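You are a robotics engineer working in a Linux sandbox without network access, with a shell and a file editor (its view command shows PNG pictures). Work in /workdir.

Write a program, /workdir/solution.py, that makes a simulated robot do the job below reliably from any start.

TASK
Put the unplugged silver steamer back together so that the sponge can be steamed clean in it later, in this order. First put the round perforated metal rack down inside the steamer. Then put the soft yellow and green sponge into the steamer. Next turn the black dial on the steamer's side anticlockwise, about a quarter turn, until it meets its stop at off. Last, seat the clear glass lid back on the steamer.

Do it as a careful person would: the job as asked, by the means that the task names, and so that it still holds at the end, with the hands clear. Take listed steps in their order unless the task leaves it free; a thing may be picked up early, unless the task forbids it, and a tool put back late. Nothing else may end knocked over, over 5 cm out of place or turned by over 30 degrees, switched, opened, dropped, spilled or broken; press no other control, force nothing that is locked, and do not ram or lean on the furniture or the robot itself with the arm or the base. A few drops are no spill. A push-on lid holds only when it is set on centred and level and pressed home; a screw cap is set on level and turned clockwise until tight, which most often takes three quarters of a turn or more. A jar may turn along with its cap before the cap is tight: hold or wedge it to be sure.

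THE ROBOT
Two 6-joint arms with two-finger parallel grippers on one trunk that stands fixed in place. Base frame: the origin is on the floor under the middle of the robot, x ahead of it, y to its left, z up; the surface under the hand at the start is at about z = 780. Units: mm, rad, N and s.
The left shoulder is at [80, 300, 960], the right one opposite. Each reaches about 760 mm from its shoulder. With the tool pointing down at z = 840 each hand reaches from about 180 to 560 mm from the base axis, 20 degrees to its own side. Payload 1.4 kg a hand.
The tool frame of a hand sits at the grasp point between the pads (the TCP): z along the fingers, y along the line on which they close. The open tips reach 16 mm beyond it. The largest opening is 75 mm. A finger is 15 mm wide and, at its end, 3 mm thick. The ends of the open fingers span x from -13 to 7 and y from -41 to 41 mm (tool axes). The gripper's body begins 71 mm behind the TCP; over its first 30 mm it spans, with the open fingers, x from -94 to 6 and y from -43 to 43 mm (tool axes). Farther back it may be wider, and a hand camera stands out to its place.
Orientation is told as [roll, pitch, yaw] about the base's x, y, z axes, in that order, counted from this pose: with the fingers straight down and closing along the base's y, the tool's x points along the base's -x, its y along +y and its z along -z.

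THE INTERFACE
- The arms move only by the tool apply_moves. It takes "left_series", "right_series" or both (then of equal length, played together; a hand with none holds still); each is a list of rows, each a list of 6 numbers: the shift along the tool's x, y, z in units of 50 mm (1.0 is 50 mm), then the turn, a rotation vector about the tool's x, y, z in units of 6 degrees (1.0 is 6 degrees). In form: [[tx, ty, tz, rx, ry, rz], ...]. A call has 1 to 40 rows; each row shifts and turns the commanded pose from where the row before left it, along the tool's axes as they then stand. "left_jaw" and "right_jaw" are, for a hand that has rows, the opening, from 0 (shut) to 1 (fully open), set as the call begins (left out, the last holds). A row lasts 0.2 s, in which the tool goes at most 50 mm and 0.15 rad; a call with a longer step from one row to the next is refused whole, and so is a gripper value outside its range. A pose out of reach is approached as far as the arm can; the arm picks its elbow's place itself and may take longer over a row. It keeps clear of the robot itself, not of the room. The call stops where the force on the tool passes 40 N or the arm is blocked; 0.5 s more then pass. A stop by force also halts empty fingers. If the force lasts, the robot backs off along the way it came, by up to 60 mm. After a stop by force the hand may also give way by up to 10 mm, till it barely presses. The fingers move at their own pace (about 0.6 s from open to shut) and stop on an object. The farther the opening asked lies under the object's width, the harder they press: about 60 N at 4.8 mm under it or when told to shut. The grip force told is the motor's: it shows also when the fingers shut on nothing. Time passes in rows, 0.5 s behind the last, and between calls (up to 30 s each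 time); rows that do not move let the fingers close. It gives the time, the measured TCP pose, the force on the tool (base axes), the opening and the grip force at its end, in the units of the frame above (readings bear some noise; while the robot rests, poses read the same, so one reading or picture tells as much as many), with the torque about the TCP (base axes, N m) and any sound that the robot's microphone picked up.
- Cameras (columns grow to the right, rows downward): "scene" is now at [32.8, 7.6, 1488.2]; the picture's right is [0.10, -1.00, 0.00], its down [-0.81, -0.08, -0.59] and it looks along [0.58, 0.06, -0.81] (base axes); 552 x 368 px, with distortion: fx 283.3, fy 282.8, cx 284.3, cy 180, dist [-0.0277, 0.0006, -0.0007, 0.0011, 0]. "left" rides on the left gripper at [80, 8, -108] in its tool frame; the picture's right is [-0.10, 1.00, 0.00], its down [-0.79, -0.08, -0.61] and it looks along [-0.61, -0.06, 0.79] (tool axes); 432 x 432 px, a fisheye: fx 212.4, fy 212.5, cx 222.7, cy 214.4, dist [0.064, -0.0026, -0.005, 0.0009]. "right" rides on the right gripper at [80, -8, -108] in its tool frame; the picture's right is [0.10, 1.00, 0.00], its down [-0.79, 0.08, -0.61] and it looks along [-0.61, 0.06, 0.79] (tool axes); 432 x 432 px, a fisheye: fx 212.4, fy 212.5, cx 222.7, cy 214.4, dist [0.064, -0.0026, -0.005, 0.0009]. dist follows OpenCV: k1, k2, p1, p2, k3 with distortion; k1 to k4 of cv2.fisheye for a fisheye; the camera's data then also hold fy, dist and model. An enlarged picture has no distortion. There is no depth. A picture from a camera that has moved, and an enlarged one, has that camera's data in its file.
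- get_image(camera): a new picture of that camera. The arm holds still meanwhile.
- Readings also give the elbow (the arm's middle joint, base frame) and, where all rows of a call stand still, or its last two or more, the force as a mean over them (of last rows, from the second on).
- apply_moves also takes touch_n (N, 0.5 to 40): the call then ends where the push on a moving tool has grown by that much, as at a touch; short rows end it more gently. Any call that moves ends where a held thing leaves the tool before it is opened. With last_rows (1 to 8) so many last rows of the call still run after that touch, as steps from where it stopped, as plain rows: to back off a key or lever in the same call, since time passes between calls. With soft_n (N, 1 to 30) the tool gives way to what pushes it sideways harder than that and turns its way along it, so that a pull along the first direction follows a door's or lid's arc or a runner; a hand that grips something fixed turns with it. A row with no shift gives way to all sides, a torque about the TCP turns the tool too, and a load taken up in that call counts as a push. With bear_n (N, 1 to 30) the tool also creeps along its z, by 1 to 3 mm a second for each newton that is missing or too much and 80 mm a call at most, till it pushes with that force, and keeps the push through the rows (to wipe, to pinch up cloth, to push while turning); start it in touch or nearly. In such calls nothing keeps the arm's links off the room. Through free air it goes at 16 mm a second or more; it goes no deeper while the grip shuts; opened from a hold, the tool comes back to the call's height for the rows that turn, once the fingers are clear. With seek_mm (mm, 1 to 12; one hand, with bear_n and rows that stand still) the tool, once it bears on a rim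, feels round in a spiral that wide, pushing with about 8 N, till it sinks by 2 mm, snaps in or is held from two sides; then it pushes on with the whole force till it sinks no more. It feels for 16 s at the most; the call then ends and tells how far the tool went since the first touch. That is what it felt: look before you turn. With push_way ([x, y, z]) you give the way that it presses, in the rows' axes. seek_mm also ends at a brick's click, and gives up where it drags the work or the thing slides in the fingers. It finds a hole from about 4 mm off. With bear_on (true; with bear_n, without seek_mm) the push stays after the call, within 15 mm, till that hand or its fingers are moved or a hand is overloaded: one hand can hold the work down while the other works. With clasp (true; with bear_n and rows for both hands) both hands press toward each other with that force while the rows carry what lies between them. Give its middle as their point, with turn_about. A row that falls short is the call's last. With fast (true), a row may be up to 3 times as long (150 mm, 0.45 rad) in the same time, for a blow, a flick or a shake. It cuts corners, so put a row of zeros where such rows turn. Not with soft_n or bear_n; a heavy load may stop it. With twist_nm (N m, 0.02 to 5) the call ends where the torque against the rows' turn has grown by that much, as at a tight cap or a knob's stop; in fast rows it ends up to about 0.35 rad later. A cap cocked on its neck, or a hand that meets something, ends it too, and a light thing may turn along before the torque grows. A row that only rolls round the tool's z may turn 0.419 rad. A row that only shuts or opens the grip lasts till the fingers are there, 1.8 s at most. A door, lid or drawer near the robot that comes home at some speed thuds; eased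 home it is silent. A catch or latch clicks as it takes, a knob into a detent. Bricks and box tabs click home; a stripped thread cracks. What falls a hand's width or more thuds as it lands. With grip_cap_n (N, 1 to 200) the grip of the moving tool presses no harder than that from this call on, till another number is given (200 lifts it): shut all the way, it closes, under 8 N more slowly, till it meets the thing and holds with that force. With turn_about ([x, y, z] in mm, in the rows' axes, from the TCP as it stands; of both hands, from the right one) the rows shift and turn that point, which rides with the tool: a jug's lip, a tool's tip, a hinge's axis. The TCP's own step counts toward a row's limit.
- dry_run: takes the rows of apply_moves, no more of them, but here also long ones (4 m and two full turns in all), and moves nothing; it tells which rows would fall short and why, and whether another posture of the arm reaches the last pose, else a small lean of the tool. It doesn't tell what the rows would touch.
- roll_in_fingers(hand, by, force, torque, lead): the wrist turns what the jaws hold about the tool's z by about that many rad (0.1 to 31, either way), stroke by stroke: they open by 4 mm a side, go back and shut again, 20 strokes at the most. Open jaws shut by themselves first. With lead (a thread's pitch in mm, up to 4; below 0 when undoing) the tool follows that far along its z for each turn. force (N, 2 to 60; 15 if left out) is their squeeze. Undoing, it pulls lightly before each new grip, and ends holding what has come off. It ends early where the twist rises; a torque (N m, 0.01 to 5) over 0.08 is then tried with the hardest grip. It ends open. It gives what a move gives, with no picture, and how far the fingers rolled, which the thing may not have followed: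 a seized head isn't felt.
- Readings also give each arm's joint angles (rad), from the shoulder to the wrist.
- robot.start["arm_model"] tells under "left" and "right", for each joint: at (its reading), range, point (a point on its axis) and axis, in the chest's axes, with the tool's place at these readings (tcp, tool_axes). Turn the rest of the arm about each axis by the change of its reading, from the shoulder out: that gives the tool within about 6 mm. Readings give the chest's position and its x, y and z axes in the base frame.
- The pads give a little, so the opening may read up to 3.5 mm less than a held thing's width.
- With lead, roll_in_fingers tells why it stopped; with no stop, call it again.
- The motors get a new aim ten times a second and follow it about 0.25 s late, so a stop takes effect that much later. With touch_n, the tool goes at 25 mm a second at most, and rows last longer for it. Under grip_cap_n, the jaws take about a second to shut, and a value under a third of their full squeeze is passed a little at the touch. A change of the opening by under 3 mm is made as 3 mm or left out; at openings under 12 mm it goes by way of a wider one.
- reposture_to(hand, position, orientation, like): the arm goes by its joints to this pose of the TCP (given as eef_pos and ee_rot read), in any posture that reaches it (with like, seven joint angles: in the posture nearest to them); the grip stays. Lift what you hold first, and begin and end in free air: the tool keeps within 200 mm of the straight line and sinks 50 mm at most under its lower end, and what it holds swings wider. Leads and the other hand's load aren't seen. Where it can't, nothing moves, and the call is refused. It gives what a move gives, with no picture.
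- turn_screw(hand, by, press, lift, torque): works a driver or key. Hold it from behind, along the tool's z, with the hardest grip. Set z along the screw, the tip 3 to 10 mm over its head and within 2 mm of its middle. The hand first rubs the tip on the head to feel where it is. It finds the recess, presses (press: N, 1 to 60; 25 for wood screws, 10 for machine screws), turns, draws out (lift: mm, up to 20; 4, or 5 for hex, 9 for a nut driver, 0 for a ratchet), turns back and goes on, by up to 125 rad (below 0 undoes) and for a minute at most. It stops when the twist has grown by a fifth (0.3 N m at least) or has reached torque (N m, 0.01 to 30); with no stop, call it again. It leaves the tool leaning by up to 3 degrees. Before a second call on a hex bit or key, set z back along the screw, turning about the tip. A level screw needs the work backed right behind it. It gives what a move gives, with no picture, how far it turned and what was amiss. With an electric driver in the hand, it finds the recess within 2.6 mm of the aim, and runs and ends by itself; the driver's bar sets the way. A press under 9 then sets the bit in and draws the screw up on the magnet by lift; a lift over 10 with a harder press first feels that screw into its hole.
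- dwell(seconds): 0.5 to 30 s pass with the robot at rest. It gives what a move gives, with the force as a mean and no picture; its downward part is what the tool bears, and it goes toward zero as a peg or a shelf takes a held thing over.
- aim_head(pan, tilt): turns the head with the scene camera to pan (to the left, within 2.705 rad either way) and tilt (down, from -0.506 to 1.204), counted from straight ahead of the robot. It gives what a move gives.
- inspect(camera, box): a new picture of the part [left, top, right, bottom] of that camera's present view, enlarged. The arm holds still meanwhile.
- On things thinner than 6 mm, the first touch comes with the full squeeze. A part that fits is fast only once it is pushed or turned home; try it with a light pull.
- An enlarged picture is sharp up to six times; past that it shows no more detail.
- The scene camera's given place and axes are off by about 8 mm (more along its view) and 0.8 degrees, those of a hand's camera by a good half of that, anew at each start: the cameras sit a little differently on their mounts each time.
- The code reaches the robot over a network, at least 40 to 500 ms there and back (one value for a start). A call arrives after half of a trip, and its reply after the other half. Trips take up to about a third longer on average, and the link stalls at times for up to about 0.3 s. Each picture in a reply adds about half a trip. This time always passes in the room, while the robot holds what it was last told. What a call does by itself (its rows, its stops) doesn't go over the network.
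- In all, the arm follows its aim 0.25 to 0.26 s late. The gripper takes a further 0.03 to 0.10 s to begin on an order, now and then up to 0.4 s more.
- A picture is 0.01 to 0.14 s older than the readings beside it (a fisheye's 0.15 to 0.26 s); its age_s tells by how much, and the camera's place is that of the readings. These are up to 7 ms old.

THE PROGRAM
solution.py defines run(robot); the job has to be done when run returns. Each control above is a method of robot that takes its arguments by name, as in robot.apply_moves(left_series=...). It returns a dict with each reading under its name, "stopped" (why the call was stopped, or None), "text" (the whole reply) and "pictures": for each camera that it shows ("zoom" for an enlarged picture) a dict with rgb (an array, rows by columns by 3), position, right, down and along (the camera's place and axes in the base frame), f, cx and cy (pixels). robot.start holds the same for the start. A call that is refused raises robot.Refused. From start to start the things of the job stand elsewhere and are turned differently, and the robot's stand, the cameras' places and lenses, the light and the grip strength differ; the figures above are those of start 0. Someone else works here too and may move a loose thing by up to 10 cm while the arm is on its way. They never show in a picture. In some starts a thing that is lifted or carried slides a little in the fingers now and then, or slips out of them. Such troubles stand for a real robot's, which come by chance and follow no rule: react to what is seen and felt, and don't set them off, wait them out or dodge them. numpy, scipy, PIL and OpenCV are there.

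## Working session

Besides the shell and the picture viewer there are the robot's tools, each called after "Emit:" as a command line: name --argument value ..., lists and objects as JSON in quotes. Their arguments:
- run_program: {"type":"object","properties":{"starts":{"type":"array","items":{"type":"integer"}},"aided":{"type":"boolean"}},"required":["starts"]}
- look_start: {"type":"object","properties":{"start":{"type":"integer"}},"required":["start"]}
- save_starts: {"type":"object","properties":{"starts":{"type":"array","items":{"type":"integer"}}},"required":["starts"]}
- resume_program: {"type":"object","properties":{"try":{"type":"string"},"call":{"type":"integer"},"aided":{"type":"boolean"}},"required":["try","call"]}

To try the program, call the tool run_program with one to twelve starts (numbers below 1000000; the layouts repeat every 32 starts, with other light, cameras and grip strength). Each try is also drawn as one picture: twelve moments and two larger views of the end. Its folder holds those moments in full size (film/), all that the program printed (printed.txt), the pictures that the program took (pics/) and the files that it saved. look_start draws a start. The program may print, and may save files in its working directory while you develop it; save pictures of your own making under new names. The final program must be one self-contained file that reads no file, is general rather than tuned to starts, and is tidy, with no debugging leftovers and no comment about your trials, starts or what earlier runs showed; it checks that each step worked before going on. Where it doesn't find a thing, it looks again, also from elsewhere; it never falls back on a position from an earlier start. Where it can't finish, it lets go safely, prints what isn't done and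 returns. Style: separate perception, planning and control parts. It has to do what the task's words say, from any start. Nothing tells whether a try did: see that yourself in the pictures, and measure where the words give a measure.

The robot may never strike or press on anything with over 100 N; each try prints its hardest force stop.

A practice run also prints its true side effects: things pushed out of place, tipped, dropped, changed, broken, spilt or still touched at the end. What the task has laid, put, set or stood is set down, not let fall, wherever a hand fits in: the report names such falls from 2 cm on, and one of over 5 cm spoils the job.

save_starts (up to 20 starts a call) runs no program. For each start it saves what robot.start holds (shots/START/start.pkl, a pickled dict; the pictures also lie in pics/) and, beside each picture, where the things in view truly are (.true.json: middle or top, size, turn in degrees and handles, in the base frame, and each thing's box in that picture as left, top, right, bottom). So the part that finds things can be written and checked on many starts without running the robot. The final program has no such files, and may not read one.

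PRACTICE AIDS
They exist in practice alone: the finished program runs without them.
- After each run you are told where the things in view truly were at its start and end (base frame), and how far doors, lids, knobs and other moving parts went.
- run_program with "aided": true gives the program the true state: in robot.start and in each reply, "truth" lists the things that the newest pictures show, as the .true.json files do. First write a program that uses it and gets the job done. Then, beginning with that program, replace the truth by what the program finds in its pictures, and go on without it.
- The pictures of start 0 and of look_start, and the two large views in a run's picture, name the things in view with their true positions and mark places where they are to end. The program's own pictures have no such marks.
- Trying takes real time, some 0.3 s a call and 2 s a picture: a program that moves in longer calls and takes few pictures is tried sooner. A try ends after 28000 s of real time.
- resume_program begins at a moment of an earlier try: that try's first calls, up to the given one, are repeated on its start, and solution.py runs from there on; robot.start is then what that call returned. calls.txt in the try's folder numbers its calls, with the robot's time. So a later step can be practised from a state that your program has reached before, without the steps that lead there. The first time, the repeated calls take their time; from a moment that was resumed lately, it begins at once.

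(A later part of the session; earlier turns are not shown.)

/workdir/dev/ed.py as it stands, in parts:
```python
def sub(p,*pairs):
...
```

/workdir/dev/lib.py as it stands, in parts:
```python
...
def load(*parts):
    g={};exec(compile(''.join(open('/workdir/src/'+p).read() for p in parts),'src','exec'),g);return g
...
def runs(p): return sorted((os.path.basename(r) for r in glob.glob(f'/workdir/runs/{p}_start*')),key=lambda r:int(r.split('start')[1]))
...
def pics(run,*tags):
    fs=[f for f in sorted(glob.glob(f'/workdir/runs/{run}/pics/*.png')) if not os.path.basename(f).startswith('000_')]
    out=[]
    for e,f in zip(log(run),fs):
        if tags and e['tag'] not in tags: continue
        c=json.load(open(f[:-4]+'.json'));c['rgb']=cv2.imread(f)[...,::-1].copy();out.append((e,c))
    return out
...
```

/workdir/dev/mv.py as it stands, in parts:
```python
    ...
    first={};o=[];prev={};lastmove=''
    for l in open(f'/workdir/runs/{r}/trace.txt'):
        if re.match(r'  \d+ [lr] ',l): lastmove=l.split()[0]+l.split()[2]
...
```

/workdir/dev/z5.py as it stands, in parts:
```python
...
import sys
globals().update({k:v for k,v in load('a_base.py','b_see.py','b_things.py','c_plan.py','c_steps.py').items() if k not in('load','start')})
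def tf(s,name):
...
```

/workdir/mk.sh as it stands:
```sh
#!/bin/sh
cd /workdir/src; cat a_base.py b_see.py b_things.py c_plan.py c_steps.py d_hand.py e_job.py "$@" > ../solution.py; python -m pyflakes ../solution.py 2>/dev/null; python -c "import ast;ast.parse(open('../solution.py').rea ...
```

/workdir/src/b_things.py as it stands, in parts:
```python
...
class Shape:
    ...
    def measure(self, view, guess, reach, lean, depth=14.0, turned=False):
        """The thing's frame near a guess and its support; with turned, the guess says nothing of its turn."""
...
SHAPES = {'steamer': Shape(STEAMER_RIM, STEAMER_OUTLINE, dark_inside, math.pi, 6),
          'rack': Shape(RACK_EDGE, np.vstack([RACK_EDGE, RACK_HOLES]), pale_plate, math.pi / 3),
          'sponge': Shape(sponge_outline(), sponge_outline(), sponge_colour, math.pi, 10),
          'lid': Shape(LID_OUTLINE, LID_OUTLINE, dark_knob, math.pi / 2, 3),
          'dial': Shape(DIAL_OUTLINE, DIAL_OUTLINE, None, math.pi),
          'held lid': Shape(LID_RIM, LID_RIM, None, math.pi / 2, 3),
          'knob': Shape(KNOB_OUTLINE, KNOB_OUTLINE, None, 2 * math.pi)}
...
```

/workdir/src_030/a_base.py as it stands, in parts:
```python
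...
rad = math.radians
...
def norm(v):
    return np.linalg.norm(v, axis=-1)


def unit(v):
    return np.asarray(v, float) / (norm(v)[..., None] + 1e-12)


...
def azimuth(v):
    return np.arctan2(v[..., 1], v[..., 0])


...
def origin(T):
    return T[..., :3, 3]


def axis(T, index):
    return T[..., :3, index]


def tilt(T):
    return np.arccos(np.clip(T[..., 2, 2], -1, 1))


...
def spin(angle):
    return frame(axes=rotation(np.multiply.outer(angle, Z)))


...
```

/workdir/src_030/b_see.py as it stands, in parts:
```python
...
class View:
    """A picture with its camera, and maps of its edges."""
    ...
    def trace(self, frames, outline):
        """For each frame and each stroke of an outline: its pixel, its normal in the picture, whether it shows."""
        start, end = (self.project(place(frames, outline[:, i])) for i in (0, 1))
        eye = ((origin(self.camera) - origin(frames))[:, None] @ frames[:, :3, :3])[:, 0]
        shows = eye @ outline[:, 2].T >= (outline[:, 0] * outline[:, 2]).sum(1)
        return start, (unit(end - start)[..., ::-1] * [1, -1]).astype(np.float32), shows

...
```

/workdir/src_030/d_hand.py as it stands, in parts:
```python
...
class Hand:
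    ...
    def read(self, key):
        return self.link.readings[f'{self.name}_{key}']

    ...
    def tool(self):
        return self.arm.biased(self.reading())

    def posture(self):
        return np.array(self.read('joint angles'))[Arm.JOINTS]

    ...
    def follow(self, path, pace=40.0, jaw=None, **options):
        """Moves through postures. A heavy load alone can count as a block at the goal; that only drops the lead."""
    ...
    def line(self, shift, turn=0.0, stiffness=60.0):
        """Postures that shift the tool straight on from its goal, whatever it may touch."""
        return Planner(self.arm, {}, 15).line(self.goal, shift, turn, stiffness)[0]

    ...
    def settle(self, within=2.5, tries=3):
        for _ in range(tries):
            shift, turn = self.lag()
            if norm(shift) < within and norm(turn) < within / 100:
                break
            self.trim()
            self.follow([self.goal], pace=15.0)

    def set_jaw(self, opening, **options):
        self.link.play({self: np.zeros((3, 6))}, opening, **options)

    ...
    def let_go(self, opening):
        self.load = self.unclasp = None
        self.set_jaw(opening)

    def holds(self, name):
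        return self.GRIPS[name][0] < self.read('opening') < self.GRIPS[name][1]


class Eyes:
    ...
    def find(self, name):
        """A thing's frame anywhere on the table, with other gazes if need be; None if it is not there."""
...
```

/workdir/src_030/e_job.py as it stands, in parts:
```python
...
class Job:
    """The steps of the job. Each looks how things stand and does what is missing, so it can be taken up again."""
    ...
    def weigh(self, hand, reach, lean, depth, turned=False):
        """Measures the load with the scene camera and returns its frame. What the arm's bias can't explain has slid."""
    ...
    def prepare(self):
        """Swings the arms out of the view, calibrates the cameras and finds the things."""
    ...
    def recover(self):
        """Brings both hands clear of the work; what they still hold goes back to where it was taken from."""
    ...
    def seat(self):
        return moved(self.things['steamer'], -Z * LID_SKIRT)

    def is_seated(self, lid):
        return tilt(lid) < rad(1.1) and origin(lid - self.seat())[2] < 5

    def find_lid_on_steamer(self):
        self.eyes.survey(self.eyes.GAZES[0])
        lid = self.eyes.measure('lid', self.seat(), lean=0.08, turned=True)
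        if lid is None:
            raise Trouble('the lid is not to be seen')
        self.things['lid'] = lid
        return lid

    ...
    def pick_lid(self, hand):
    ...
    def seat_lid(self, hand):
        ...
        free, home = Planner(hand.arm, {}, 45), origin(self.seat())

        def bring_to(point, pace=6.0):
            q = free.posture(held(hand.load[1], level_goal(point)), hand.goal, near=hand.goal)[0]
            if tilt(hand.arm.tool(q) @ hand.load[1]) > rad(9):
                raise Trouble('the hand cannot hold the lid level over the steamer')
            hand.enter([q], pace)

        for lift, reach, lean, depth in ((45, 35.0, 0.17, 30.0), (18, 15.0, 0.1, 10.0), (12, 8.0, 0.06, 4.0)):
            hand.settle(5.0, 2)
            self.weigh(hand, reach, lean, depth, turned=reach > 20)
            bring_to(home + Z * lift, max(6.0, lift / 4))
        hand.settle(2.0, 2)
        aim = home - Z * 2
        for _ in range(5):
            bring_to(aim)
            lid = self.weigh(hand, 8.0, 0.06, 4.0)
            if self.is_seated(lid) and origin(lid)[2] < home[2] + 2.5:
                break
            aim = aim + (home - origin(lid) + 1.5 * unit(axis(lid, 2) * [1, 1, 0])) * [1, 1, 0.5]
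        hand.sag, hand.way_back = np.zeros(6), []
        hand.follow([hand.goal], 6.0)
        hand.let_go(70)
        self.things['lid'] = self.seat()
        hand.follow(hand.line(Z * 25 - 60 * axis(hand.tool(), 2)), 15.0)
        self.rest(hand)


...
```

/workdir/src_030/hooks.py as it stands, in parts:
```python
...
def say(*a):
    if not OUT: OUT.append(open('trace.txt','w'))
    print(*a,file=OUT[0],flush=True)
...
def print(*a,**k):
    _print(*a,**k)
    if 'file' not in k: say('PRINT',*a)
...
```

```bash
cd /workdir/dev; cat > z6.py <<'E'
from lib import *
globals().update({k:v for k,v in load('a_base.py','b_see.py','b_things.py').items() if k not in('load','start')})
D=[]
for p in range(25,int(sys.argv[1])+1):
  for r in runs('%03d'%p):
    S=None;n=0
    for e,c in pics(r):
        if not isinstance(e,dict): break
        S=e['truth'].get('steamer',S)
        if e.get('fits') and e['fits'][0][0]=='held lid' and 'lid' in e['truth']:
            f=e['fits'][0];t=e['truth']['lid']
            true=np.array(t['centre'])-Z*31.5-np.array(S['centre'])*[1,1,0]+origin(e['things']['steamer'])*[1,1,0]
            if true[2]>1024 and t['tilt']<6: D.append(dict(r=r,n=e['n'],c=c,cam=e['camera'],guess=f[1],T=f[2],q=f[3],a=f[4],true=true,tilt=t['tilt'],S=e['things']['steamer']))
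pickle.dump(D,open('held.pkl','wb'));print(len(D))
for reach in(35,15,8):
    E=[d for d in D if d['a'][0]==reach];e=np.array([origin(d['T'])-d['true'] for d in E]);g=np.array([origin(d['guess'])-d['true'] for d in E])
    print(reach,len(E),'median',np.median(e,0),'std',e.std(0),'guess',np.median(g,0),g.std(0),abs(g).max(0),'support',np.percentile([d['q']*100 for d in E],[0,10,50,100]))
    print([(d['r'][1:].replace('_start','/'),d['n'],round(d['q'],2),x.round().astype(int).tolist()) for d,x in zip(E,e) if norm(x-np.median(e,0))>6])
E
python z6.py 31
```

```text
107
35 28 median [-2.3  0.  -1.2] std [5.8 1.2 4.6] guess [ 1.  -2.6  1.7] [7.5 7.9 9.5] [17.1 19.  26.9] support [32.3 37.9 42.9 47.7]
[('29/35', 163, 0.4, [4, -1, -6]), ('29/87', 274, 0.39, [6, -1, -8]), ('31/52', 217, 0.32, [23, -2, -22]), ('31/54', 205, 0.44, [-15, 2, 8])]
15 29 median [-2.7  0.  -1. ] std [4.9 0.9 4.1] guess [-2.   0.3 -0.1] [6.  1.9 4.9] [23.2  5.1 22. ] support [33.  42.  45.3 50.1]
[('31/52', 219, 0.33, [23, -2, -23])]
8 37 median [-3.   0.1 -0.6] std [4.5 0.7 4.6] guess [-2.8 -0.  -0.8] [5.5 1.7 4.7] [23.3  6.9 21.2] support [29.3 38.9 45.5 51.4]
[('29/83', 242, 0.47, [1, -2, -5]), ('31/52', 222, 0.31, [16, -1, -20]), ('31/52', 226, 0.29, [15, -1, -21])]
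```

```bash
cd /workdir/dev; cat > z7.py <<'E'
from lib import *
import time
globals().update({k:v for k,v in load('a_base.py','b_see.py','b_things.py').items() if k not in('load','start')})
D=pickle.load(open('held.pkl','rb'));S=SHAPES['held lid']
for d in D: v=View(d['c']);v.camera=d['cam'];d['v']=v
def report(name,f,E):
    t=time.time();R=[f(d) for d in E];e=np.array([origin(T)-d['true'] for (T,q),d in zip(R,E)]);m=np.median(e,0)
    print(name,'%.1fs'%((time.time()-t)/len(E)),m,e.std(0),'q %.3f'%np.mean([q for T,q in R]),[(d['r'][1:].replace('_start','/'),round(r[1],2),x.round().astype(int).tolist()) for d,x,r in zip(E,e,R) if norm(x-m)>6],flush=True)
def best(*r): return max(r,key=lambda x:x[1])
def two(d):
    a=S.measure(d['v'],d['guess'],*d['a']);return best(a,S.measure(d['v'],a[0],10.,.08,30.,True))
if sys.argv[1]=='a':
  E=[d for d in D if d['a'][0]==35]
  report('base',lambda d:S.measure(d['v'],d['guess'],*d['a']),E);report('two',two,E)
  report('narrow',lambda d:S.measure(d['v'],d['guess'],25.,.12,20.,True),E)
else:
  E=[d for d in D if d['a'][0]==15]
  report('base',lambda d:S.measure(d['v'],d['guess'],*d['a']),E)
  report('deep',lambda d:S.measure(d['v'],d['guess'],10.,.08,30.,True),E)
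  report('deep2',lambda d:S.measure(d['v'],d['guess'],12.,.1,25.,False),E)
E
export OMP_NUM_THREADS=1; python z7.py a > o1.txt & python z7.py b > o2.txt; wait; cat o1.txt o2.txt
```

```text
base 0.4s [-2.3  0.  -1.2] [5.8 1.2 4.6] q 0.420 [('29/35', 0.4, [4, -1, -6]), ('29/87', 0.39, [6, -1, -8]), ('31/52', 0.32, [23, -2, -22]), ('31/54', 0.44, [-15, 2, 8])]
two 0.7s [-2.6  0.  -1.2] [2.3 1.  1.2] q 0.428 [('29/35', 0.4, [4, -1, -6])]
narrow 0.3s [-2.5  0.  -1.2] [2.2 1.  1. ] q 0.424 [('29/35', 0.38, [3, -1, -4])]
base 0.2s [-2.7  0.  -1. ] [4.9 0.9 4.1] q 0.452 [('31/52', 0.33, [23, -2, -23])]
deep 0.4s [-2.8  0.  -1.2] [1.7 0.8 0.9] q 0.454 []
deep2 0.2s [-2.9  0.  -1. ] [1.5 0.8 0.9] q 0.455 []
```

```bash
cd /workdir/dev; cat > z8.py <<'E'
from lib import *
import re
for p in sys.argv[1:]:
 for r in runs(p):
  L=open(f'/workdir/runs/{r}/trace.txt').read().split('\n');S=None;lid=None;hist=[]
  for l in L:
    m=re.match(r'\s+TRUE (\w+) c (\[.*?\]).* t (\S+)',l)
    if m and m[1]=='steamer': S=np.array(eval(m[2]))
    if m and m[1]=='lid': lid=(np.array(eval(m[2])),m[3])
    m=re.match(r'\s+\d+ [lr] (jaw )?(\S*seat_lid\S*) \[(.*?)\]\[(.*?)\](?: lag \[(.*?)\])?',l)
    if m:
        d=(lid[0]-S*[1,1,0]-[0,0,1045]).astype(int);hist.append('%s %d,%d,%d t%s%s'%(m[2][:3],*d,lid[1],'(%s)'%m[5].split()[2] if m[5] else ''))
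        if m[1]: print(r[1:].replace('_start','/'),'dip',m[4].split()[1],' | '.join(hist[-5:]),'pot',(S-S0)[:2].astype(int));hist=[]
        if len(hist)==1: S0=S
E
python z8.py 029 030 031
```

```text
29/35 dip 33 set 5,-1,24 t1(-4) | bri 3,0,13 t1(0) | bri 3,0,1 t0(-2) | sea 3,0,0 t0(1) | let 3,0,0 t0 pot [0 0]
29/37 dip 33 bri 4,-1,7 t1(4) | set 4,0,11 t1(0) | bri 4,-1,1 t0(-3) | sea 4,-1,0 t0(-1) | let 4,-1,0 t0 pot [0 0]
29/40 dip 26 bri 2,-1,14 t1(0) | set 2,0,13 t1(0) | bri 2,0,1 t1(-2) | sea 1,0,0 t0(2) | let 1,0,0 t0 pot [0 0]
29/42 dip 28 bri 3,1,5 t1(-10) | bri 0,2,2 t1(-7) | bri -1,2,2 t1(-7) | sea -1,2,1 t0(-3) | let 0,2,0 t0 pot [0 0]
29/66 dip 27 bri 3,0,5 t1(-6) | bri 5,-2,4 t2(-8) | bri -1,2,2 t1(-6) | sea -1,1,0 t0(-2) | let -1,1,0 t0 pot [0 0]
29/83 dip 24 set -8,8,8 t1(3) | bri -6,8,7 t0(-8) | bri 2,0,0 t0(-6) | sea 2,0,0 t0(-3) | let 2,0,0 t0 pot [0 0]
30/33 dip 36 bri 5,-1,6 t1(-6) | bri 2,-1,5 t1(-8) | bri -1,1,1 t0(-6) | sea -1,1,0 t0(-4) | let -1,1,0 t0 pot [0 0]
30/35 dip 29 bri -2,-1,3 t2(-4) | bri -1,1,3 t2(-4) | bri -1,1,3 t1(-6) | sea -2,2,2 t1(-4) | let -1,1,0 t0 pot [0 0]
30/87 dip 24 set 0,0,5 t1(10) | set 0,0,5 t1(10) | bri 1,0,1 t1(1) | sea 0,1,0 t0(5) | let 0,1,0 t0 pot [0 0]
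31/39 dip 31 set 3,-1,12 t1(1) | bri 4,-2,5 t1(-6) | bri -1,1,2 t1(-3) | sea -1,2,1 t0(0) | let -1,2,0 t0 pot [0 0]
31/44 dip 30 set 5,-1,6 t2(2) | bri 6,-1,5 t3(-10) | bri -2,2,2 t1(-6) | sea -5,5,9 t5(-1) | let -6,4,4 t2 pot [0 0]
31/44 dip 25 bri 2,1,5 t1(-11) | bri 2,1,4 t2(-14) | bri 2,1,4 t2(-17) | sea 2,1,4 t2(-14) | let 2,1,4 t2 pot [0 0]
31/44 dip 23 bri 3,2,5 t2(-17) | bri 3,4,4 t2(-23) | bri 3,2,4 t2(-25) | sea 3,2,4 t2(-23) | let 2,2,4 t2 pot [0 0]
31/44 dip 28 bri 8,1,7 t1(-8) | bri 4,-1,6 t2(-12) | bri -1,0,2 t1(-10) | sea -2,-1,0 t0(-6) | let -4,1,4 t2 pot [0 0]
31/44 dip 25 bri 3,0,5 t2(-14) | bri 1,0,4 t2(-15) | bri -1,1,3 t2(-17) | sea -1,1,0 t0(-12) | let -1,1,0 t0 pot [0 0]
31/46 dip 27 bri -2,1,3 t2(-8) | bri -2,1,3 t2(-10) | bri -1,1,3 t2(-11) | sea -1,1,0 t0(-6) | let -1,1,0 t0 pot [0 0]
31/50 dip 30 bri 5,-1,5 t1(-6) | bri 1,0,5 t1(-9) | bri -2,1,2 t1(-7) | sea -2,0,0 t0(-4) | let -2,0,0 t0 pot [0 0]
31/52 dip 32 bri -18,2,37 t3(-4) | set -16,1,34 t2(-1) | bri -14,1,17 t3(2) | sea -18,2,8 t5(12) | let -18,3,6 t4 pot [0 0]
31/52 dip 20 bri 2,0,4 t2(-11) | bri 1,0,4 t2(-12) | bri 0,1,4 t2(-13) | sea 0,1,4 t2(-11) | let 0,1,4 t2 pot [0 0]
31/52 dip 25 set 4,1,18 t1(1) | bri 2,2,13 t1(1) | bri 3,1,1 t0(-1) | sea 3,1,0 t0(2) | let 3,1,0 t0 pot [0 0]
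31/54 dip 26 bri 5,0,5 t2(-8) | bri 0,2,3 t2(-8) | bri -1,1,2 t1(-8) | sea -1,1,0 t0(-4) | let -1,1,0 t0 pot [0 0]
31/56 dip 26 set 3,-2,7 t1(4) | bri 2,0,2 t1(-4) | bri 3,0,1 t1(-3) | sea 2,0,1 t0(0) | let 2,0,0 t0 pot [0 0]
31/57 dip 30 bri 3,0,5 t1(-7) | bri 2,0,5 t1(-8) | bri -2,1,2 t1(-6) | sea -2,1,1 t1(-4) | let -1,1,0 t0 pot [0 0]
31/58 dip 26 bri -1,-1,2 t1(-6) | bri 1,-1,0 t0(-12) | bri 5,-4,3 t2(-19) | sea 7,-4,3 t3(-18) | let -1,-1,0 t0 pot [1 0]
31/60 dip 27 bri -2,1,2 t1(-7) | bri -2,2,2 t1(-6) | bri -2,2,3 t2(-7) | sea -2,2,4 t2(-6) | let -1,1,0 t0 pot [0 0]
31/66 dip 26 bri 3,-1,4 t2(-5) | bri 2,-1,4 t2(-6) | bri 0,0,1 t1(-5) | sea 0,1,0 t0(-2) | let 0,1,0 t0 pot [0 0]
```

```bash
cd /workdir/dev; cat > z9.py <<'E'
from lib import *
import re
import matplotlib;matplotlib.use('Agg');import matplotlib.pyplot as plt
P=[]
for p in range(20,int(sys.argv[1])+1):
 for r in runs('%03d'%p):
  try: L=open(f'/workdir/runs/{r}/trace.txt').read().split('\n')
  except: continue
  S=None
  for l in L:
    m=re.match(r'\s+TRUE (\w+) c (\[.*?\]) y (\S+) t (\S+)',l)
    if m and m[1]=='steamer': S=np.array(eval(m[2]));sy=float(m[3])
    if m and m[1]=='lid' and S is not None:
        d=np.array(eval(m[2]))-S*[1,1,0]-[0,0,1045]
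        if abs(d).max()<9 and d[2]<7: P.append([*d,(float(m[3])-sy+45)%90-45,float(m[4]),sy])
P=np.array(P);print(len(P))
j=np.random.default_rng(0).normal(size=(len(P),2))*.12
f,a=plt.subplots(1,3,figsize=(15,5))
for ax,(lo,hi) in zip(a,((0,15),(15,30),(30,46))):
    k=(abs(P[:,3])>=lo)&(abs(P[:,3])<hi);s=ax.scatter(*(P[k,:2]+j[k]).T,c=P[k,2],cmap='jet',vmin=0,vmax=6);ax.set_xlim(-8,8);ax.set_ylim(-8,8);ax.grid();ax.set_title('yaw diff %d-%d'%(lo,hi))
plt.colorbar(s);plt.tight_layout();plt.savefig('v.png',dpi=80)
E
python z9.py 31
```

```text
Traceback (most recent call last):
  File "/workdir/dev/z9.py", line 3, in <module>
    import matplotlib;matplotlib.use('Agg');import matplotlib.pyplot as plt
    ^^^^^^^^^^^^^^^^^
ModuleNotFoundError: No module named 'matplotlib'
```

```bash
cd /workdir/dev; python - <<'E'
s=open('z9.py').read().replace("import matplotlib;matplotlib.use('Agg');import matplotlib.pyplot as plt\n","")
s=s[:s.index('j=np.random')]+'''
for lo,hi in((0,12),(12,28),(28,46)):
    k=(abs(P[:,3])>=lo)&(abs(P[:,3])<hi);Q=P[k];print('yaw diff',lo,hi,' seated/riding by x (cols -5..7), y rows')
    for y in range(4,-5,-1):
        print('%2d'%y,*['%-5s'%(('%d/%d'%(((Q[:,0]==x)&(Q[:,1]==y)&(Q[:,2]<1)).sum(),((Q[:,0]==x)&(Q[:,1]==y)&(Q[:,2]>=3)).sum())).replace('0/0',' .')) for x in range(-5,8)])
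'''
open('z9.py','w').write(s)
E
python z9.py 31
```

```text
159
yaw diff 0 12  seated/riding by x (cols -5..7), y rows
 4  .     .     .     .     .     .     .     .    0/1    .     .     .     .   
 3  .     .     .    1/0    .    0/1    .     .     .     .     .     .     .   
 2  .     .     .     .     .     .     .    0/1   0/2    .     .     .     .   
 1  .    0/1    .     .     .     .     .     .    1/1    .     .     .     .   
 0  .     .     .     .     .     .     .    0/1   0/2    .     .     .     .   
-1  .     .     .    1/0    .     .     .     .     .    0/2    .     .     .   
-2  .     .     .    0/1    .     .     .     .     .     .     .     .     .   
-3  .     .     .     .     .     .     .     .     .     .     .     .     .   
-4  .     .     .     .     .     .     .     .     .     .     .     .     .   
yaw diff 12 28  seated/riding by x (cols -5..7), y rows
 4  .     .     .     .     .     .     .     .     .     .     .     .     .   
 3  .    1/0   0/1    .     .     .     .     .     .     .     .     .     .   
 2  .    1/0    .     .    1/0   1/1    .     .     .     .     .     .     .   
 1  .     .     .    2/1   6/4   2/0    .    0/2   0/2    .    0/1    .     .   
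 0  .     .     .     .     .    0/1   1/1   0/3   1/4   0/2   0/2   0/1    .   
-1  .     .     .    0/1    .     .    0/1   0/2   0/1   1/0   0/2   0/4    .   
-2  .     .     .     .     .     .     .     .     .    0/1   0/1   0/1    .   
-3 0/1    .     .     .     .     .     .     .     .     .     .     .     .   
-4  .     .     .     .     .     .     .     .     .     .     .     .     .   
yaw diff 28 46  seated/riding by x (cols -5..7), y rows
 4  .     .     .     .     .     .     .     .     .     .     .     .     .   
 3  .     .     .     .     .     .     .     .     .     .     .     .     .   
 2  .     .     .    0/2    .     .     .     .     .     .     .    0/1    .   
 1  .     .     .    0/1   4/0   0/1    .     .     .    0/2    .     .     .   
 0  .     .     .    1/1   1/1   1/0   0/2   2/3   0/2   0/1   0/1   0/2    .   
-1  .     .     .     .    1/0   0/1   1/1   0/2    .     .    0/3   0/1    .   
-2  .     .     .     .     .     .     .     .     .     .    0/1   0/1   0/1  
-3  .     .     .     .     .     .     .     .     .     .     .     .     .   
-4  .     .     .     .     .     .     .     .     .     .    0/1    .    0/1  
```

```bash
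cd /workdir/dev; python - <<'E'
from ed import sub
sub('e_job.py',
(("        for lift, reach, lean, depth in ((45,","        hand.let_go(70)\n        self.things['lid'] = self.seat()"),
'''        for lift, reach, lean, depth in ((45, 28.0, 0.14, 22.0), (18, 12.0, 0.1, 25.0), (12, 8.0, 0.06, 4.0)):
            hand.settle(5.0, 2)
            self.weigh(hand, reach, lean, depth, turned=lift > 40)
            bring_to(home + Z * lift, max(6.0, lift / 4))
        hand.settle(2.0, 2)
        bring_to(home - Z * 2)
        hand.sag, hand.way_back = np.zeros(6), []
        hand.follow(hand.line(-Z * 6), 6.0)
        for _ in range(4):
            lid = self.eyes.measure('held lid', self.seat() @ spin(azimuth(axis(hand.tool() @ hand.load[1], 0) ) - azimuth(axis(self.seat(), 0))), 8.0, 0.06, 4.0)
            if lid is None or self.is_seated(lid, 0.7):
                break
            hand.follow(hand.line(2.5 * unit(axis(lid, 2) * [1, 1, 0])), 3.0)
        hand.relax()
'''),
("    def is_seated(self, lid):\n        return tilt(lid) < rad(1.1) and","    def is_seated(self, lid, slack=1.1):\n        return tilt(lid) < rad(slack) and"))
sub('d_hand.py',
("    def set_jaw(self",'''    def relax(self):
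        """Takes the command to where the arm is, so that it no longer pushes on what it holds."""
        self.sag, self.drag, self.goal = np.zeros(6), np.zeros(6), self.posture()
        self.follow([self.goal], 6.0)

    def set_jaw(self'''))
E
cat > ../src/x8.py <<'E'
def run(robot):
    job=Job(robot);JOB[0]=job;job.prepare();job.find('steamer');hand=job.hands[0];ok=0
    for i in range(4):
        say('===== put_lid')
        try:
            if i: job.recover()
            if i==0 or job.find_lid_on_steamer() is None: job.find('lid')
            job.pick_lid(hand);job.seat_lid(hand);ok+=job.is_seated(job.find_lid_on_steamer())
        except Trouble as t:
            print(t)
            if job.find('lid') is not None and i<3: say('on table');break
    print('seated',ok)
E
cd ..; ./mk.sh hooks.py x8.py
```

```text
(no output)
```

Emit:
run_program --starts '[44,52,83,87,33,46,60,35]' --aided true

```text
start 44: the program ran to its end; ended at 264 s after 172 calls; force stops 0; side effects: none; picture: runs/032_start44/film.png
truly, at the start (base frame, mm): steaming rack middle [643.0, -277.0, 810.0], turned 103.0 degrees; food steamer middle [594.0, -11.0, 900.0], turned -24.0 degrees; sponge middle [442.0, -279.0, 796.0]; food steamer heat dial middle [547.0, -116.0, 832.0], turned to 120.0 degrees (shut 210.0, open 0.0); food steamer lid middle [438.0, 294.0, 811.0], turned -87.0 degrees
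truly, at the end (base frame, mm): steaming rack middle [643.0, -277.0, 810.0], turned 103.0 degrees; food steamer middle [594.0, -11.0, 900.0], turned -24.0 degrees; sponge middle [442.0, -279.0, 796.0]; food steamer heat dial middle [547.0, -116.0, 832.0], turned to 120.0 degrees (shut 210.0, open 0.0); food steamer lid middle [593.0, -9.0, 1045.0], turned -99.0 degrees
truly, parts that move: food steamer heat dial turns from 210 (shut) to 0 (open) degrees: 120 at the start, 120 to 120 on the way, 120 at the end
a move fell short: stopped in row 7 (left hand): the held thing left the tool; the commanded pose is now the measured one
seated 1

start 52: the program ran to its end; ended at 271 s after 171 calls; force stops 0; side effects: none; picture: runs/032_start52/film.png
truly, at the start (base frame, mm): steaming rack middle [633.0, -245.0, 810.0], turned -178.0 degrees; food steamer middle [591.0, 44.0, 900.0], turned -91.0 degrees; sponge middle [483.0, -219.0, 796.0]; food steamer heat dial middle [476.0, 47.0, 832.0], turned to 120.0 degrees (shut 210.0, open 0.0); food steamer lid middle [424.0, 334.0, 811.0], turned 74.0 degrees; net mat middle [747.0, -492.0, 782.0], its own corners [[898.0, -630.0, 783.0], [901.0, -357.0, 781.0], [612.0, -339.0, 781.0], [593.0, -627.0, 782.0]], 100% lying open
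truly, at the end (base frame, mm): steaming rack middle [633.0, -245.0, 810.0], turned -178.0 degrees; food steamer middle [590.0, 45.0, 900.0], turned -92.0 degrees; sponge middle [483.0, -219.0, 796.0]; food steamer heat dial middle [475.0, 49.0, 832.0], turned to 120.0 degrees (shut 210.0, open 0.0); food steamer lid middle [585.0, 49.0, 1050.0], turned 102.0 degrees
truly, parts that move: food steamer heat dial turns from 210 (shut) to 0 (open) degrees: 120 at the start, 120 to 120 on the way, 120 at the end
seated 0

start 83: the program ran to its end; ended at 264 s after 168 calls; force stops 0; side effects: steamer lid is still touched; picture: runs/032_start83/film.png
truly, at the start (base frame, mm): steaming rack middle [645.0, -337.0, 810.0], turned 6.0 degrees; food steamer middle [589.0, -69.0, 900.0], turned -75.0 degrees; sponge middle [474.0, -373.0, 796.0]; food steamer heat dial middle [477.0, -98.0, 832.0], turned to 120.0 degrees (shut 210.0, open 0.0); food steamer lid middle [398.0, 248.0, 811.0], turned -142.0 degrees
truly, at the end (base frame, mm): steaming rack middle [645.0, -337.0, 810.0], turned 6.0 degrees; food steamer middle [589.0, -69.0, 900.0], turned -75.0 degrees; sponge middle [474.0, -373.0, 796.0]; food steamer heat dial middle [477.0, -98.0, 832.0], turned to 120.0 degrees (shut 210.0, open 0.0); food steamer lid middle [582.0, -58.0, 1083.0], turned 159.0 degrees; raw flower cracker middle [859.0, 78.0, 786.0]
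truly, parts that move: food steamer heat dial turns from 210 (shut) to 0 (open) degrees: 120 at the start, 120 to 120 on the way, 120 at the end
a move fell short: stopped in row 9 (left hand): the arm was blocked; the commanded pose is now the measured one
a move fell short: stopped in row 9 (left hand): the arm was blocked; the commanded pose is now the measured one
seated 0

start 87: the program ran to its end; ended at 306 s after 167 calls; force stops 0; side effects: steamer lid is still touched; picture: runs/032_start87/film.png
truly, at the start (base frame, mm): steaming rack middle [616.0, -226.0, 810.0], turned 169.0 degrees; food steamer middle [626.0, 26.0, 900.0], turned -91.0 degrees; sponge middle [374.0, -233.0, 796.0]; food steamer heat dial middle [511.0, 28.0, 832.0], turned to 120.0 degrees (shut 210.0, open 0.0); food steamer lid middle [416.0, 350.0, 811.0], turned -2.0 degrees; net mat middle [747.0, -492.0, 782.0], its own corners [[898.0, -630.0, 783.0], [901.0, -357.0, 781.0], [612.0, -339.0, 781.0], [593.0, -627.0, 782.0]], 100% lying open
truly, at the end (base frame, mm): steaming rack middle [616.0, -226.0, 810.0], turned 169.0 degrees; food steamer middle [626.0, 26.0, 900.0], turned -91.0 degrees; sponge middle [374.0, -233.0, 796.0]; food steamer heat dial middle [511.0, 28.0, 832.0], turned to 120.0 degrees (shut 210.0, open 0.0); food steamer lid middle [607.0, 33.0, 1086.0], turned -73.0 degrees; raw flower cracker middle [859.0, 178.0, 786.0]
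truly, parts that move: food steamer heat dial turns from 210 (shut) to 0 (open) degrees: 120 at the start, 120 to 120 on the way, 120 at the end
a move fell short: stopped in row 8 (left hand): the arm was blocked; the commanded pose is now the measured one
a move fell short: stopped in row 8 (left hand): the arm was blocked; the commanded pose is now the measured one
seated 0

start 33: the program ran to its end; ended at 322 s after 161 calls; force stops 0; side effects: none; picture: runs/032_start33/film.png
truly, at the start (base frame, mm): steaming rack middle [475.0, -319.0, 810.0], turned 173.0 degrees; food steamer middle [415.0, -40.0, 900.0], turned -8.0 degrees; sponge middle [307.0, -412.0, 796.0]; food steamer heat dial middle [399.0, -154.0, 832.0], turned to 120.0 degrees (shut 210.0, open 0.0); food steamer lid middle [475.0, 238.0, 811.0], turned 2.0 degrees; food steamer plug middle [723.0, -130.0, 801.0], turned 91.0 degrees; food steamer cord middle [617.0, -12.0, 788.0]; net mat middle [697.0, -592.0, 782.0], its own corners [[848.0, -730.0, 783.0], [851.0, -457.0, 781.0], [562.0, -439.0, 781.0], [543.0, -727.0, 782.0]], 100% lying open
truly, at the end (base frame, mm): steaming rack middle [475.0, -319.0, 810.0], turned 173.0 degrees; food steamer middle [415.0, -40.0, 900.0], turned -8.0 degrees; sponge middle [307.0, -412.0, 796.0]; food steamer heat dial middle [399.0, -154.0, 832.0], turned to 120.0 degrees (shut 210.0, open 0.0); food steamer lid middle [417.0, -39.0, 1049.0], turned 163.0 degrees
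truly, parts that move: food steamer heat dial turns from 210 (shut) to 0 (open) degrees: 120 at the start, 120 to 120 on the way, 120 at the end
seated 2

start 46: the program ran to its end; ended at 259 s after 161 calls; force stops 0; side effects: none; picture: runs/032_start46/film.png
truly, at the start (base frame, mm): steaming rack middle [623.0, -272.0, 810.0], turned 100.0 degrees; food steamer middle [591.0, -8.0, 900.0], turned -100.0 degrees; sponge middle [351.0, -219.0, 796.0]; food steamer heat dial middle [477.0, 12.0, 832.0], turned to 120.0 degrees (shut 210.0, open 0.0); food steamer lid middle [460.0, 304.0, 811.0], turned -103.0 degrees; net mat middle [747.0, -542.0, 782.0], its own corners [[898.0, -680.0, 783.0], [901.0, -407.0, 781.0], [612.0, -389.0, 781.0], [593.0, -677.0, 782.0]], 100% lying open
truly, at the end (base frame, mm): steaming rack middle [623.0, -272.0, 810.0], turned 100.0 degrees; food steamer middle [591.0, -8.0, 900.0], turned -100.0 degrees; sponge middle [351.0, -219.0, 796.0]; food steamer heat dial middle [477.0, 12.0, 832.0], turned to 120.0 degrees (shut 210.0, open 0.0); food steamer lid middle [594.0, -9.0, 1049.0], turned -154.0 degrees
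truly, parts that move: food steamer heat dial turns from 210 (shut) to 0 (open) degrees: 120 at the start, 120 to 120 on the way, 120 at the end
a move fell short: stopped in row 5 (left hand): the held thing left the tool; the commanded pose is now the measured one
seated 0

start 60: the program ran to its end; ended at 338 s after 180 calls; force stops 1, the hardest at 40 N; side effects: none; picture: runs/032_start60/film.png
truly, at the start (base frame, mm): steaming rack middle [574.0, -294.0, 810.0], turned 91.0 degrees; food steamer middle [500.0, -27.0, 900.0], turned -83.0 degrees; sponge middle [280.0, -190.0, 796.0]; food steamer heat dial middle [385.0, -41.0, 832.0], turned to 120.0 degrees (shut 210.0, open 0.0); food steamer lid middle [546.0, 304.0, 811.0], turned 8.0 degrees; net mat middle [697.0, -542.0, 782.0], its own corners [[848.0, -680.0, 783.0], [851.0, -407.0, 781.0], [562.0, -389.0, 781.0], [543.0, -677.0, 782.0]], 100% lying open; raw flower cracker middle [828.0, 220.0, 786.0]
truly, at the end (base frame, mm): steaming rack middle [574.0, -294.0, 810.0], turned 91.0 degrees; food steamer middle [500.0, -27.0, 900.0], turned -83.0 degrees; sponge middle [280.0, -190.0, 796.0]; food steamer heat dial middle [385.0, -41.0, 832.0], turned to 120.0 degrees (shut 210.0, open 0.0); food steamer lid middle [501.0, -30.0, 1045.0], turned 24.0 degrees
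truly, parts that move: food steamer heat dial turns from 210 (shut) to 0 (open) degrees: 120 at the start, 120 to 120 on the way, 120 at the end
a move fell short: stopped in row 4 (left hand): the force on the tool passed its limit at 40 N (the readings are from after the stop); the commanded pose is now the measured one
seated 3

start 35: the program ran to its end; ended at 356 s after 168 calls; force stops 0; side effects: none; picture: runs/032_start35/film.png
truly, at the start (base frame, mm): steaming rack middle [512.0, -278.0, 810.0], turned -6.0 degrees; food steamer middle [503.0, 0.0, 900.0], turned -90.0 degrees; sponge middle [310.0, -330.0, 796.0]; food steamer heat dial middle [388.0, 0.0, 832.0], turned to 120.0 degrees (shut 210.0, open 0.0); food steamer lid middle [479.0, 284.0, 811.0], turned -105.0 degrees; net mat middle [647.0, -542.0, 782.0], its own corners [[798.0, -680.0, 783.0], [801.0, -407.0, 781.0], [512.0, -389.0, 781.0], [493.0, -677.0, 782.0]], 100% lying open; raw flower cracker middle [778.0, 220.0, 786.0]; raw flower cracker middle [759.0, 128.0, 786.0]; food steamer cord middle [715.0, 27.0, 793.0]; net mat middle [713.0, -600.0, 784.0], its own corners [[866.0, -735.0, 783.0], [848.0, -448.0, 782.0], [574.0, -452.0, 782.0], [566.0, -738.0, 785.0]], 100% lying open
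truly, at the end (base frame, mm): steaming rack middle [512.0, -278.0, 810.0], turned -6.0 degrees; food steamer middle [503.0, 0.0, 900.0], turned -90.0 degrees; sponge middle [310.0, -330.0, 796.0]; food steamer heat dial middle [388.0, 0.0, 832.0], turned to 120.0 degrees (shut 210.0, open 0.0); food steamer lid middle [505.0, 1.0, 1049.0], turned -54.0 degrees
truly, parts that move: food steamer heat dial turns from 210 (shut) to 0 (open) degrees: 120 at the start, 120 to 120 on the way, 120 at the end
seated 2
```

```bash
cd /workdir/dev; sed -i "s/(\\\\S\*seat_lid\\\\S\*)/(\\\\S*seat_lid\\\\S*)/; s/hist\[-5:\]/hist[-9:]/" z8.py; python z8.py 032 | sed 's/ | /|/g; s/bri /b/g; s/sea /s/g; s/set /t/g; s/rel /R/g; s/let /L/g' | cut -c1-230
```

```text
32/33 dip 31 b3,-1,14 t1(-1)|b5,-2,5 t1(-6)|s5,-1,4 t2(-9)|s5,-1,4 t2(-9)|s4,-1,4 t2(-9)|s3,0,4 t2(-9)|s1,1,4 t2(-9)|R1,1,4 t2(-1)|L1,1,4 t2 pot [0 0]
32/33 dip 28 b5,-2,45 t2(2)|b2,0,20 t2(3)|b1,1,16 t2(2)|t1,1,16 t2(2)|t1,1,17 t2(1)|b0,1,5 t2(-1)|s-1,-1,0 t0(0)|R-1,-1,0 t0(0)|L-1,-1,0 t0 pot [0 0]
32/33 dip 27 b0,-1,23 t2(-3)|t-2,2,18 t3(3)|t-2,2,19 t3(1)|b-1,1,9 t2(-3)|s-1,1,4 t2(-1)|s-1,0,2 t1(0)|s-1,-2,2 t1(0)|R-1,-2,2 t1(0)|L-1,-1,0 t0 pot [0 0]
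32/33 dip 23 b5,-1,12 t1(-1)|b6,-2,6 t1(-8)|s9,-4,5 t3(-11)|s9,-3,5 t3(-11)|s8,-2,5 t3(-11)|s5,0,4 t2(-11)|s2,2,4 t2(-11)|R2,2,4 t2(0)|L2,1,4 t2 pot [0 0]
32/35 dip 30 b3,0,11 t1(1)|b5,0,5 t1(-6)|s5,-1,4 t2(-9)|s5,-1,4 t2(-9)|s4,0,4 t2(-9)|s3,0,4 t2(-9)|s2,1,4 t2(-8)|R2,1,4 t2(-1)|L2,1,4 t2 pot [0 0]
32/35 dip 28 t4,1,14 t1(-1)|b5,0,6 t1(-6)|s7,0,4 t2(-8)|s7,0,4 t2(-8)|s4,1,4 t2(-8)|s1,1,4 t2(-8)|s-2,3,0 t0(-4)|R-2,3,0 t0(1)|L-2,3,0 t0 pot [0 0]
32/35 dip 25 t5,2,12 t1(0)|b5,-1,5 t1(-7)|s5,0,4 t2(-9)|s5,0,4 t2(-9)|s4,1,4 t2(-9)|s0,2,0 t0(-6)|s-1,2,0 t0(-6)|R-2,3,0 t0(0)|L-2,3,0 t0 pot [0 0]
32/35 dip 25 b5,0,12 t1(0)|b8,0,6 t1(-7)|s8,0,5 t3(-10)|s8,0,5 t3(-10)|s7,1,5 t3(-10)|s4,2,5 t3(-10)|s2,2,5 t3(-10)|R2,2,4 t2(0)|L2,1,4 t2 pot [0 0]
32/44 dip 29 t4,0,8 t1(2)|b6,-2,6 t1(-9)|s6,-1,5 t1(-11)|s6,-1,4 t2(-10)|s6,-1,4 t2(-10)|s5,-1,4 t2(-10)|s4,0,4 t2(-10)|R3,0,4 t2(0)|L3,0,4 t2 pot [0 0]
32/44 dip 28 t5,-2,7 t0(4)|b7,-2,6 t1(-8)|s8,-2,5 t2(-10)|s8,-2,5 t2(-11)|s7,-2,5 t2(-11)|s6,-1,4 t2(-11)|s4,0,4 t2(-10)|R4,0,4 t2(0)|L4,0,4 t2 pot [0 0]
32/44 dip 25 t6,1,15 t0(-2)|b9,-1,6 t1(-7)|s9,0,5 t2(-9)|s9,0,5 t2(-9)|s7,1,4 t2(-9)|s5,1,4 t2(-9)|s-1,2,0 t0(-4)|R-1,2,0 t0(-1)|L-1,2,0 t0 pot [0 0]
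32/46 dip 27 t5,0,10 t0(1)|b6,0,6 t1(-8)|s7,0,5 t2(-11)|s8,0,5 t2(-11)|s8,0,5 t3(-11)|s7,0,5 t3(-10)|s5,0,5 t3(-10)|R4,1,4 t2(0)|L4,1,4 t2 pot [0 0]
32/46 dip 25 t5,-1,8 t1(3)|b4,-1,6 t1(-8)|s4,-1,4 t2(-10)|s4,0,4 t2(-10)|s4,0,4 t2(-10)|s4,0,4 t2(-10)|s3,0,4 t2(-10)|R3,0,4 t2(0)|L3,0,4 t2 pot [0 0]
32/46 dip 25 t6,0,12 t0(-1)|b7,0,6 t1(-10)|s8,1,5 t2(-12)|s9,1,5 t2(-12)|s9,1,5 t2(-12)|s9,1,5 t3(-12)|s8,1,5 t3(-11)|R8,1,5 t3(0)|L8,1,5 t3 pot [0 0]
32/52 dip 26 b5,1,14 t0(-1)|b6,1,7 t1(-7)|s7,3,5 t2(-9)|s6,3,5 t2(-10)|s6,3,5 t3(-9)|s5,3,5 t3(-10)|s3,3,5 t3(-9)|R3,3,5 t3(0)|L3,3,4 t2 pot [0 0]
32/52 dip 24 b5,0,13 t1(0)|b7,0,6 t1(-7)|s7,0,5 t2(-8)|s7,0,4 t2(-8)|s6,0,4 t2(-8)|s4,0,4 t2(-8)|s2,1,4 t2(-8)|R2,1,4 t2(0)|L2,1,4 t2 pot [0 0]
32/52 dip 25 b3,1,14 t1(-1)|b4,1,6 t0(-7)|s4,1,4 t2(-8)|s4,1,4 t2(-8)|s4,1,4 t2(-8)|s4,1,4 t2(-8)|s2,1,4 t2(-8)|R2,1,4 t2(1)|L2,1,4 t2 pot [0 0]
32/52 dip 21 b5,0,13 t0(0)|b7,-1,6 t1(-7)|s7,0,5 t3(-9)|s7,0,5 t3(-10)|s5,0,5 t3(-10)|s3,1,5 t3(-10)|s-1,1,0 t0(-5)|R-1,1,0 t0(1)|L-5,4,5 t2 pot [-1  1]
32/60 dip 27 b3,0,11 t1(1)|b3,0,5 t1(-7)|s2,-1,4 t2(-10)|s2,-1,4 t2(-10)|s2,-1,4 t2(-10)|s1,0,4 t2(-10)|s0,0,4 t2(-10)|R-1,1,1 t1(3)|L-1,1,0 t0 pot [0 0]
32/60 dip 22 b3,1,12 t1(0)|b5,0,6 t1(-8)|s5,1,4 t2(-9)|s5,1,4 t2(-9)|s2,1,4 t2(-9)|s2,1,4 t2(-9)|s-2,0,1 t1(-7)|R-2,0,1 t1(0)|L-1,0,0 t0 pot [0 0]
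32/60 dip 22 go< -11,4,102 t6(9)|t-11,5,112 t5(-1)|b1,-1,48 t2(-1)|b1,-1,22 t1(-2)|b0,0,14 t1(-1)|b1,-1,4 t1(-5)|s1,-2,0 t0(-4)|R1,-3,0 t0(0)|L1,-3,0 t0 pot [0 0]
32/83 dip 24 t3,1,23 t2(-10)|b7,-1,5 t3(-6)|s7,0,5 t3(-9)|s7,0,5 t3(-9)|s6,0,5 t3(-9)|s4,2,4 t2(-8)|s2,2,4 t2(-7)|R2,2,4 t2(0)|L2,2,4 t2 pot [0 0]
32/83 dip 24 t3,3,7 t1(5)|b6,1,6 t1(-7)|s6,3,4 t2(-7)|s6,3,4 t2(-8)|s5,3,4 t2(-8)|s5,3,4 t2(-8)|s4,3,4 t2(-8)|R3,3,4 t2(0)|L3,3,4 t2 pot [0 0]
32/87 dip 22 b3,-1,15 t1(6)|t4,-1,14 t1(4)|b5,-1,11 t1(7)|t5,-1,11 t1(7)|t5,-1,11 t1(7)|b6,-1,7 t0(-1)|s5,-1,6 t1(-3)|R6,-1,6 t1(0)|L5,-1,4 t2 pot [0 0]
32/87 dip 21 t3,-3,7 t3(5)|b7,-4,5 t3(-5)|s7,-4,5 t3(-9)|s7,-4,5 t3(-9)|s7,-4,5 t3(-9)|s6,-3,4 t2(-8)|s4,-1,4 t2(-8)|R3,0,4 t2(1)|L3,0,4 t2 pot [0 0]
```

```bash
cd /workdir/dev; sed 's/  */ /g' ../runs/032_start46/trace.txt | awk '/seat_lid/{f=1} f' | cut -c1-140 | sed -n 14,50p
```

```text
 37 l bring_to<seat_lid [ 599 -2 1078][-29 29 0] lag [-1 1 4] 0.8 sag [ 0 -1 -2 -4 1 0] F [ 0 -1 -6] op 42.2
 TRUE lid c [597.0, -10.0, 1052.0] y -162.0 t 1
 38 l settle<seat_lid [ 600 -3 1078][-28 29 0] lag [-2 1 4] 0.4 sag [ 0 -2 -2 -4 0 0] F [ 2 -1 -5] op 42.2
 TRUE lid c [596.0, -8.0, 1055.0] y -162.0 t 0
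 39 l settle<seat_lid [ 599 -1 1081][-29 29 -1] lag [-1 0 1] 0.2 sag [ 0 -2 -2 -4 0 0] F [13 -8 2] op 42.2
 TRUE lid c [597.0, -8.0, 1051.0] y -162.0 t 1
 40 l bring_to<seat_lid [ 600 -1 1076][-29 28 0] lag [-1 0 -8] 1.0 sag [ 0 -2 -2 -4 0 0] F [ 7 -4 1] op 42.2
 TRUE lid c [598.0, -8.0, 1050.0] y -162.0 t 2
 41 l seat_lid<run [ 600 -1 1073][-29 28 1] lag [ -2 -1 -11] 1.9 sag [0 0 0 0 0 0] F [0 0 0] op 42.2
 42 fit held lid measure<seat_lid 0.47 [ 597.8 -1. 1018.4] yaw -73 tilt 1.6 high 19 off [6. 1. 5.] [ 1. -2. 1.]
 TRUE lid c [599.0, -8.0, 1050.0] y -162.0 t 2
 43 l seat_lid<run [ 599 -4 1073][-29 27 1] lag [ -3 1 -11] 2.3 sag [0 0 0 0 0 0] F [ 6 -4 4] op 42.2
 44 fit held lid measure<seat_lid 0.48 [ 598.2 -1.4 1018.2] yaw -72 tilt 1.8 high 17 off [6. 0. 5.] [ 1. -2. 1.]
 TRUE lid c [599.0, -8.0, 1050.0] y -162.0 t 3
 45 l seat_lid<run [ 599 -4 1073][-29 27 1] lag [ -5 1 -11] 2.8 sag [0 0 0 0 0 0] F [ 6 -3 4] op 42.2
 46 fit held lid measure<seat_lid 0.48 [ 598.5 -1.4 1017.8] yaw -72 tilt 2.1 high 13 off [6. 0. 4.] [ 0. -2. 1.]
 TRUE lid c [598.0, -8.0, 1050.0] y -162.0 t 3
 47 l seat_lid<run [ 598 -5 1073][-29 27 1] lag [ -7 0 -10] 2.9 sag [0 0 0 0 0 0] F [ 6 -3 5] op 42.2
 48 fit held lid measure<seat_lid 0.47 [ 597.7 -1.4 1017.9] yaw -71 tilt 2.1 high 15 off [5. 0. 4.] [ 1. -2. 2.]
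 TRUE lid c [596.0, -8.0, 1050.0] y -162.0 t 3
 49 l seat_lid<run [ 596 -4 1073][-28 27 1] lag [ -7 -1 -10] 3.0 sag [0 0 0 0 0 0] F [ 6 -3 4] op 42.2
 TRUE lid c [595.0, -7.0, 1049.0] y -162.0 t 2
 50 l relax<seat_lid [ 596 -3 1073][-28 27 1] lag [ 0 -1 0] 0.3 sag [0 0 0 0 0 0] F [-3 3 -2] op 42.2
 51 l jaw let_go<seat_lid [ 596 -3 1073][-28 27 1] op 70.2
 52 l seat_lid<run [ 552 19 1119][-29 28 1] lag [-2 2 7] 0.6 sag [0 0 0 0 0 0] F [ 4 -1 1] op 70.2
 53 l go<rest [ 234 625 1008][62 60 -1] lag [-1 2 2] 0.5 sag [0 0 0 0 0 0] F [ 0 -1 -1] op 70.2
 55 fit lid measure<find_lid_on_steamer 0.60 [ 595.6 -0.1 1016.9] yaw -161 tilt 2.3 high 19 off [3. 1. 3.] [ 0. -2. 29.]
===== put_lid
 57 fit lid measure<find_lid_on_steamer 0.60 [ 595.5 -0.1 1016.9] yaw -161 tilt 2.3 high 19 off [3. 2. 3.] [ 0. -2. 29.]
 58 l go<pick_lid [ 563 31 1117][-46 25 0] lag [-1 0 -3] 0.6 sag [0 0 0 0 0 0] F [1 1 1] op 70.2
 60 fit knob sight<pick_lid 0.66 [ 592.9 -5.3 1014.6] yaw -48 tilt 2.4 high 9 off [-3. -5. -2.] [-0. -0. -2.]
 61 l pick_lid<run [ 568 26 1099][-47 25 0] lag [0 0 0] 0.2 sag [0 0 0 0 0 0] F [1 1 2] op 70.2
 62 fit knob sight<pick_lid 0.58 [ 596.5 -0.3 1018.5] yaw -49 tilt 2.8 high 2 off [ 1. -0. 2.] [-1. -1. -3.]
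 63 l pick_lid<run [ 596 -3 1070][-47 25 0] lag [ 0 -1 0] 0.1 sag [0 0 0 0 0 0] F [-6 3 -2] op 70.2
 TRUE lid c [594.0, -9.0, 1049.0] y -162.0 t 2
 64 l jaw grip<pick_lid [ 598 -4 1072][-46 24 0] op 42.9
 TRUE lid c [584.0, -4.0, 1052.0] y -161.0 t 4
```

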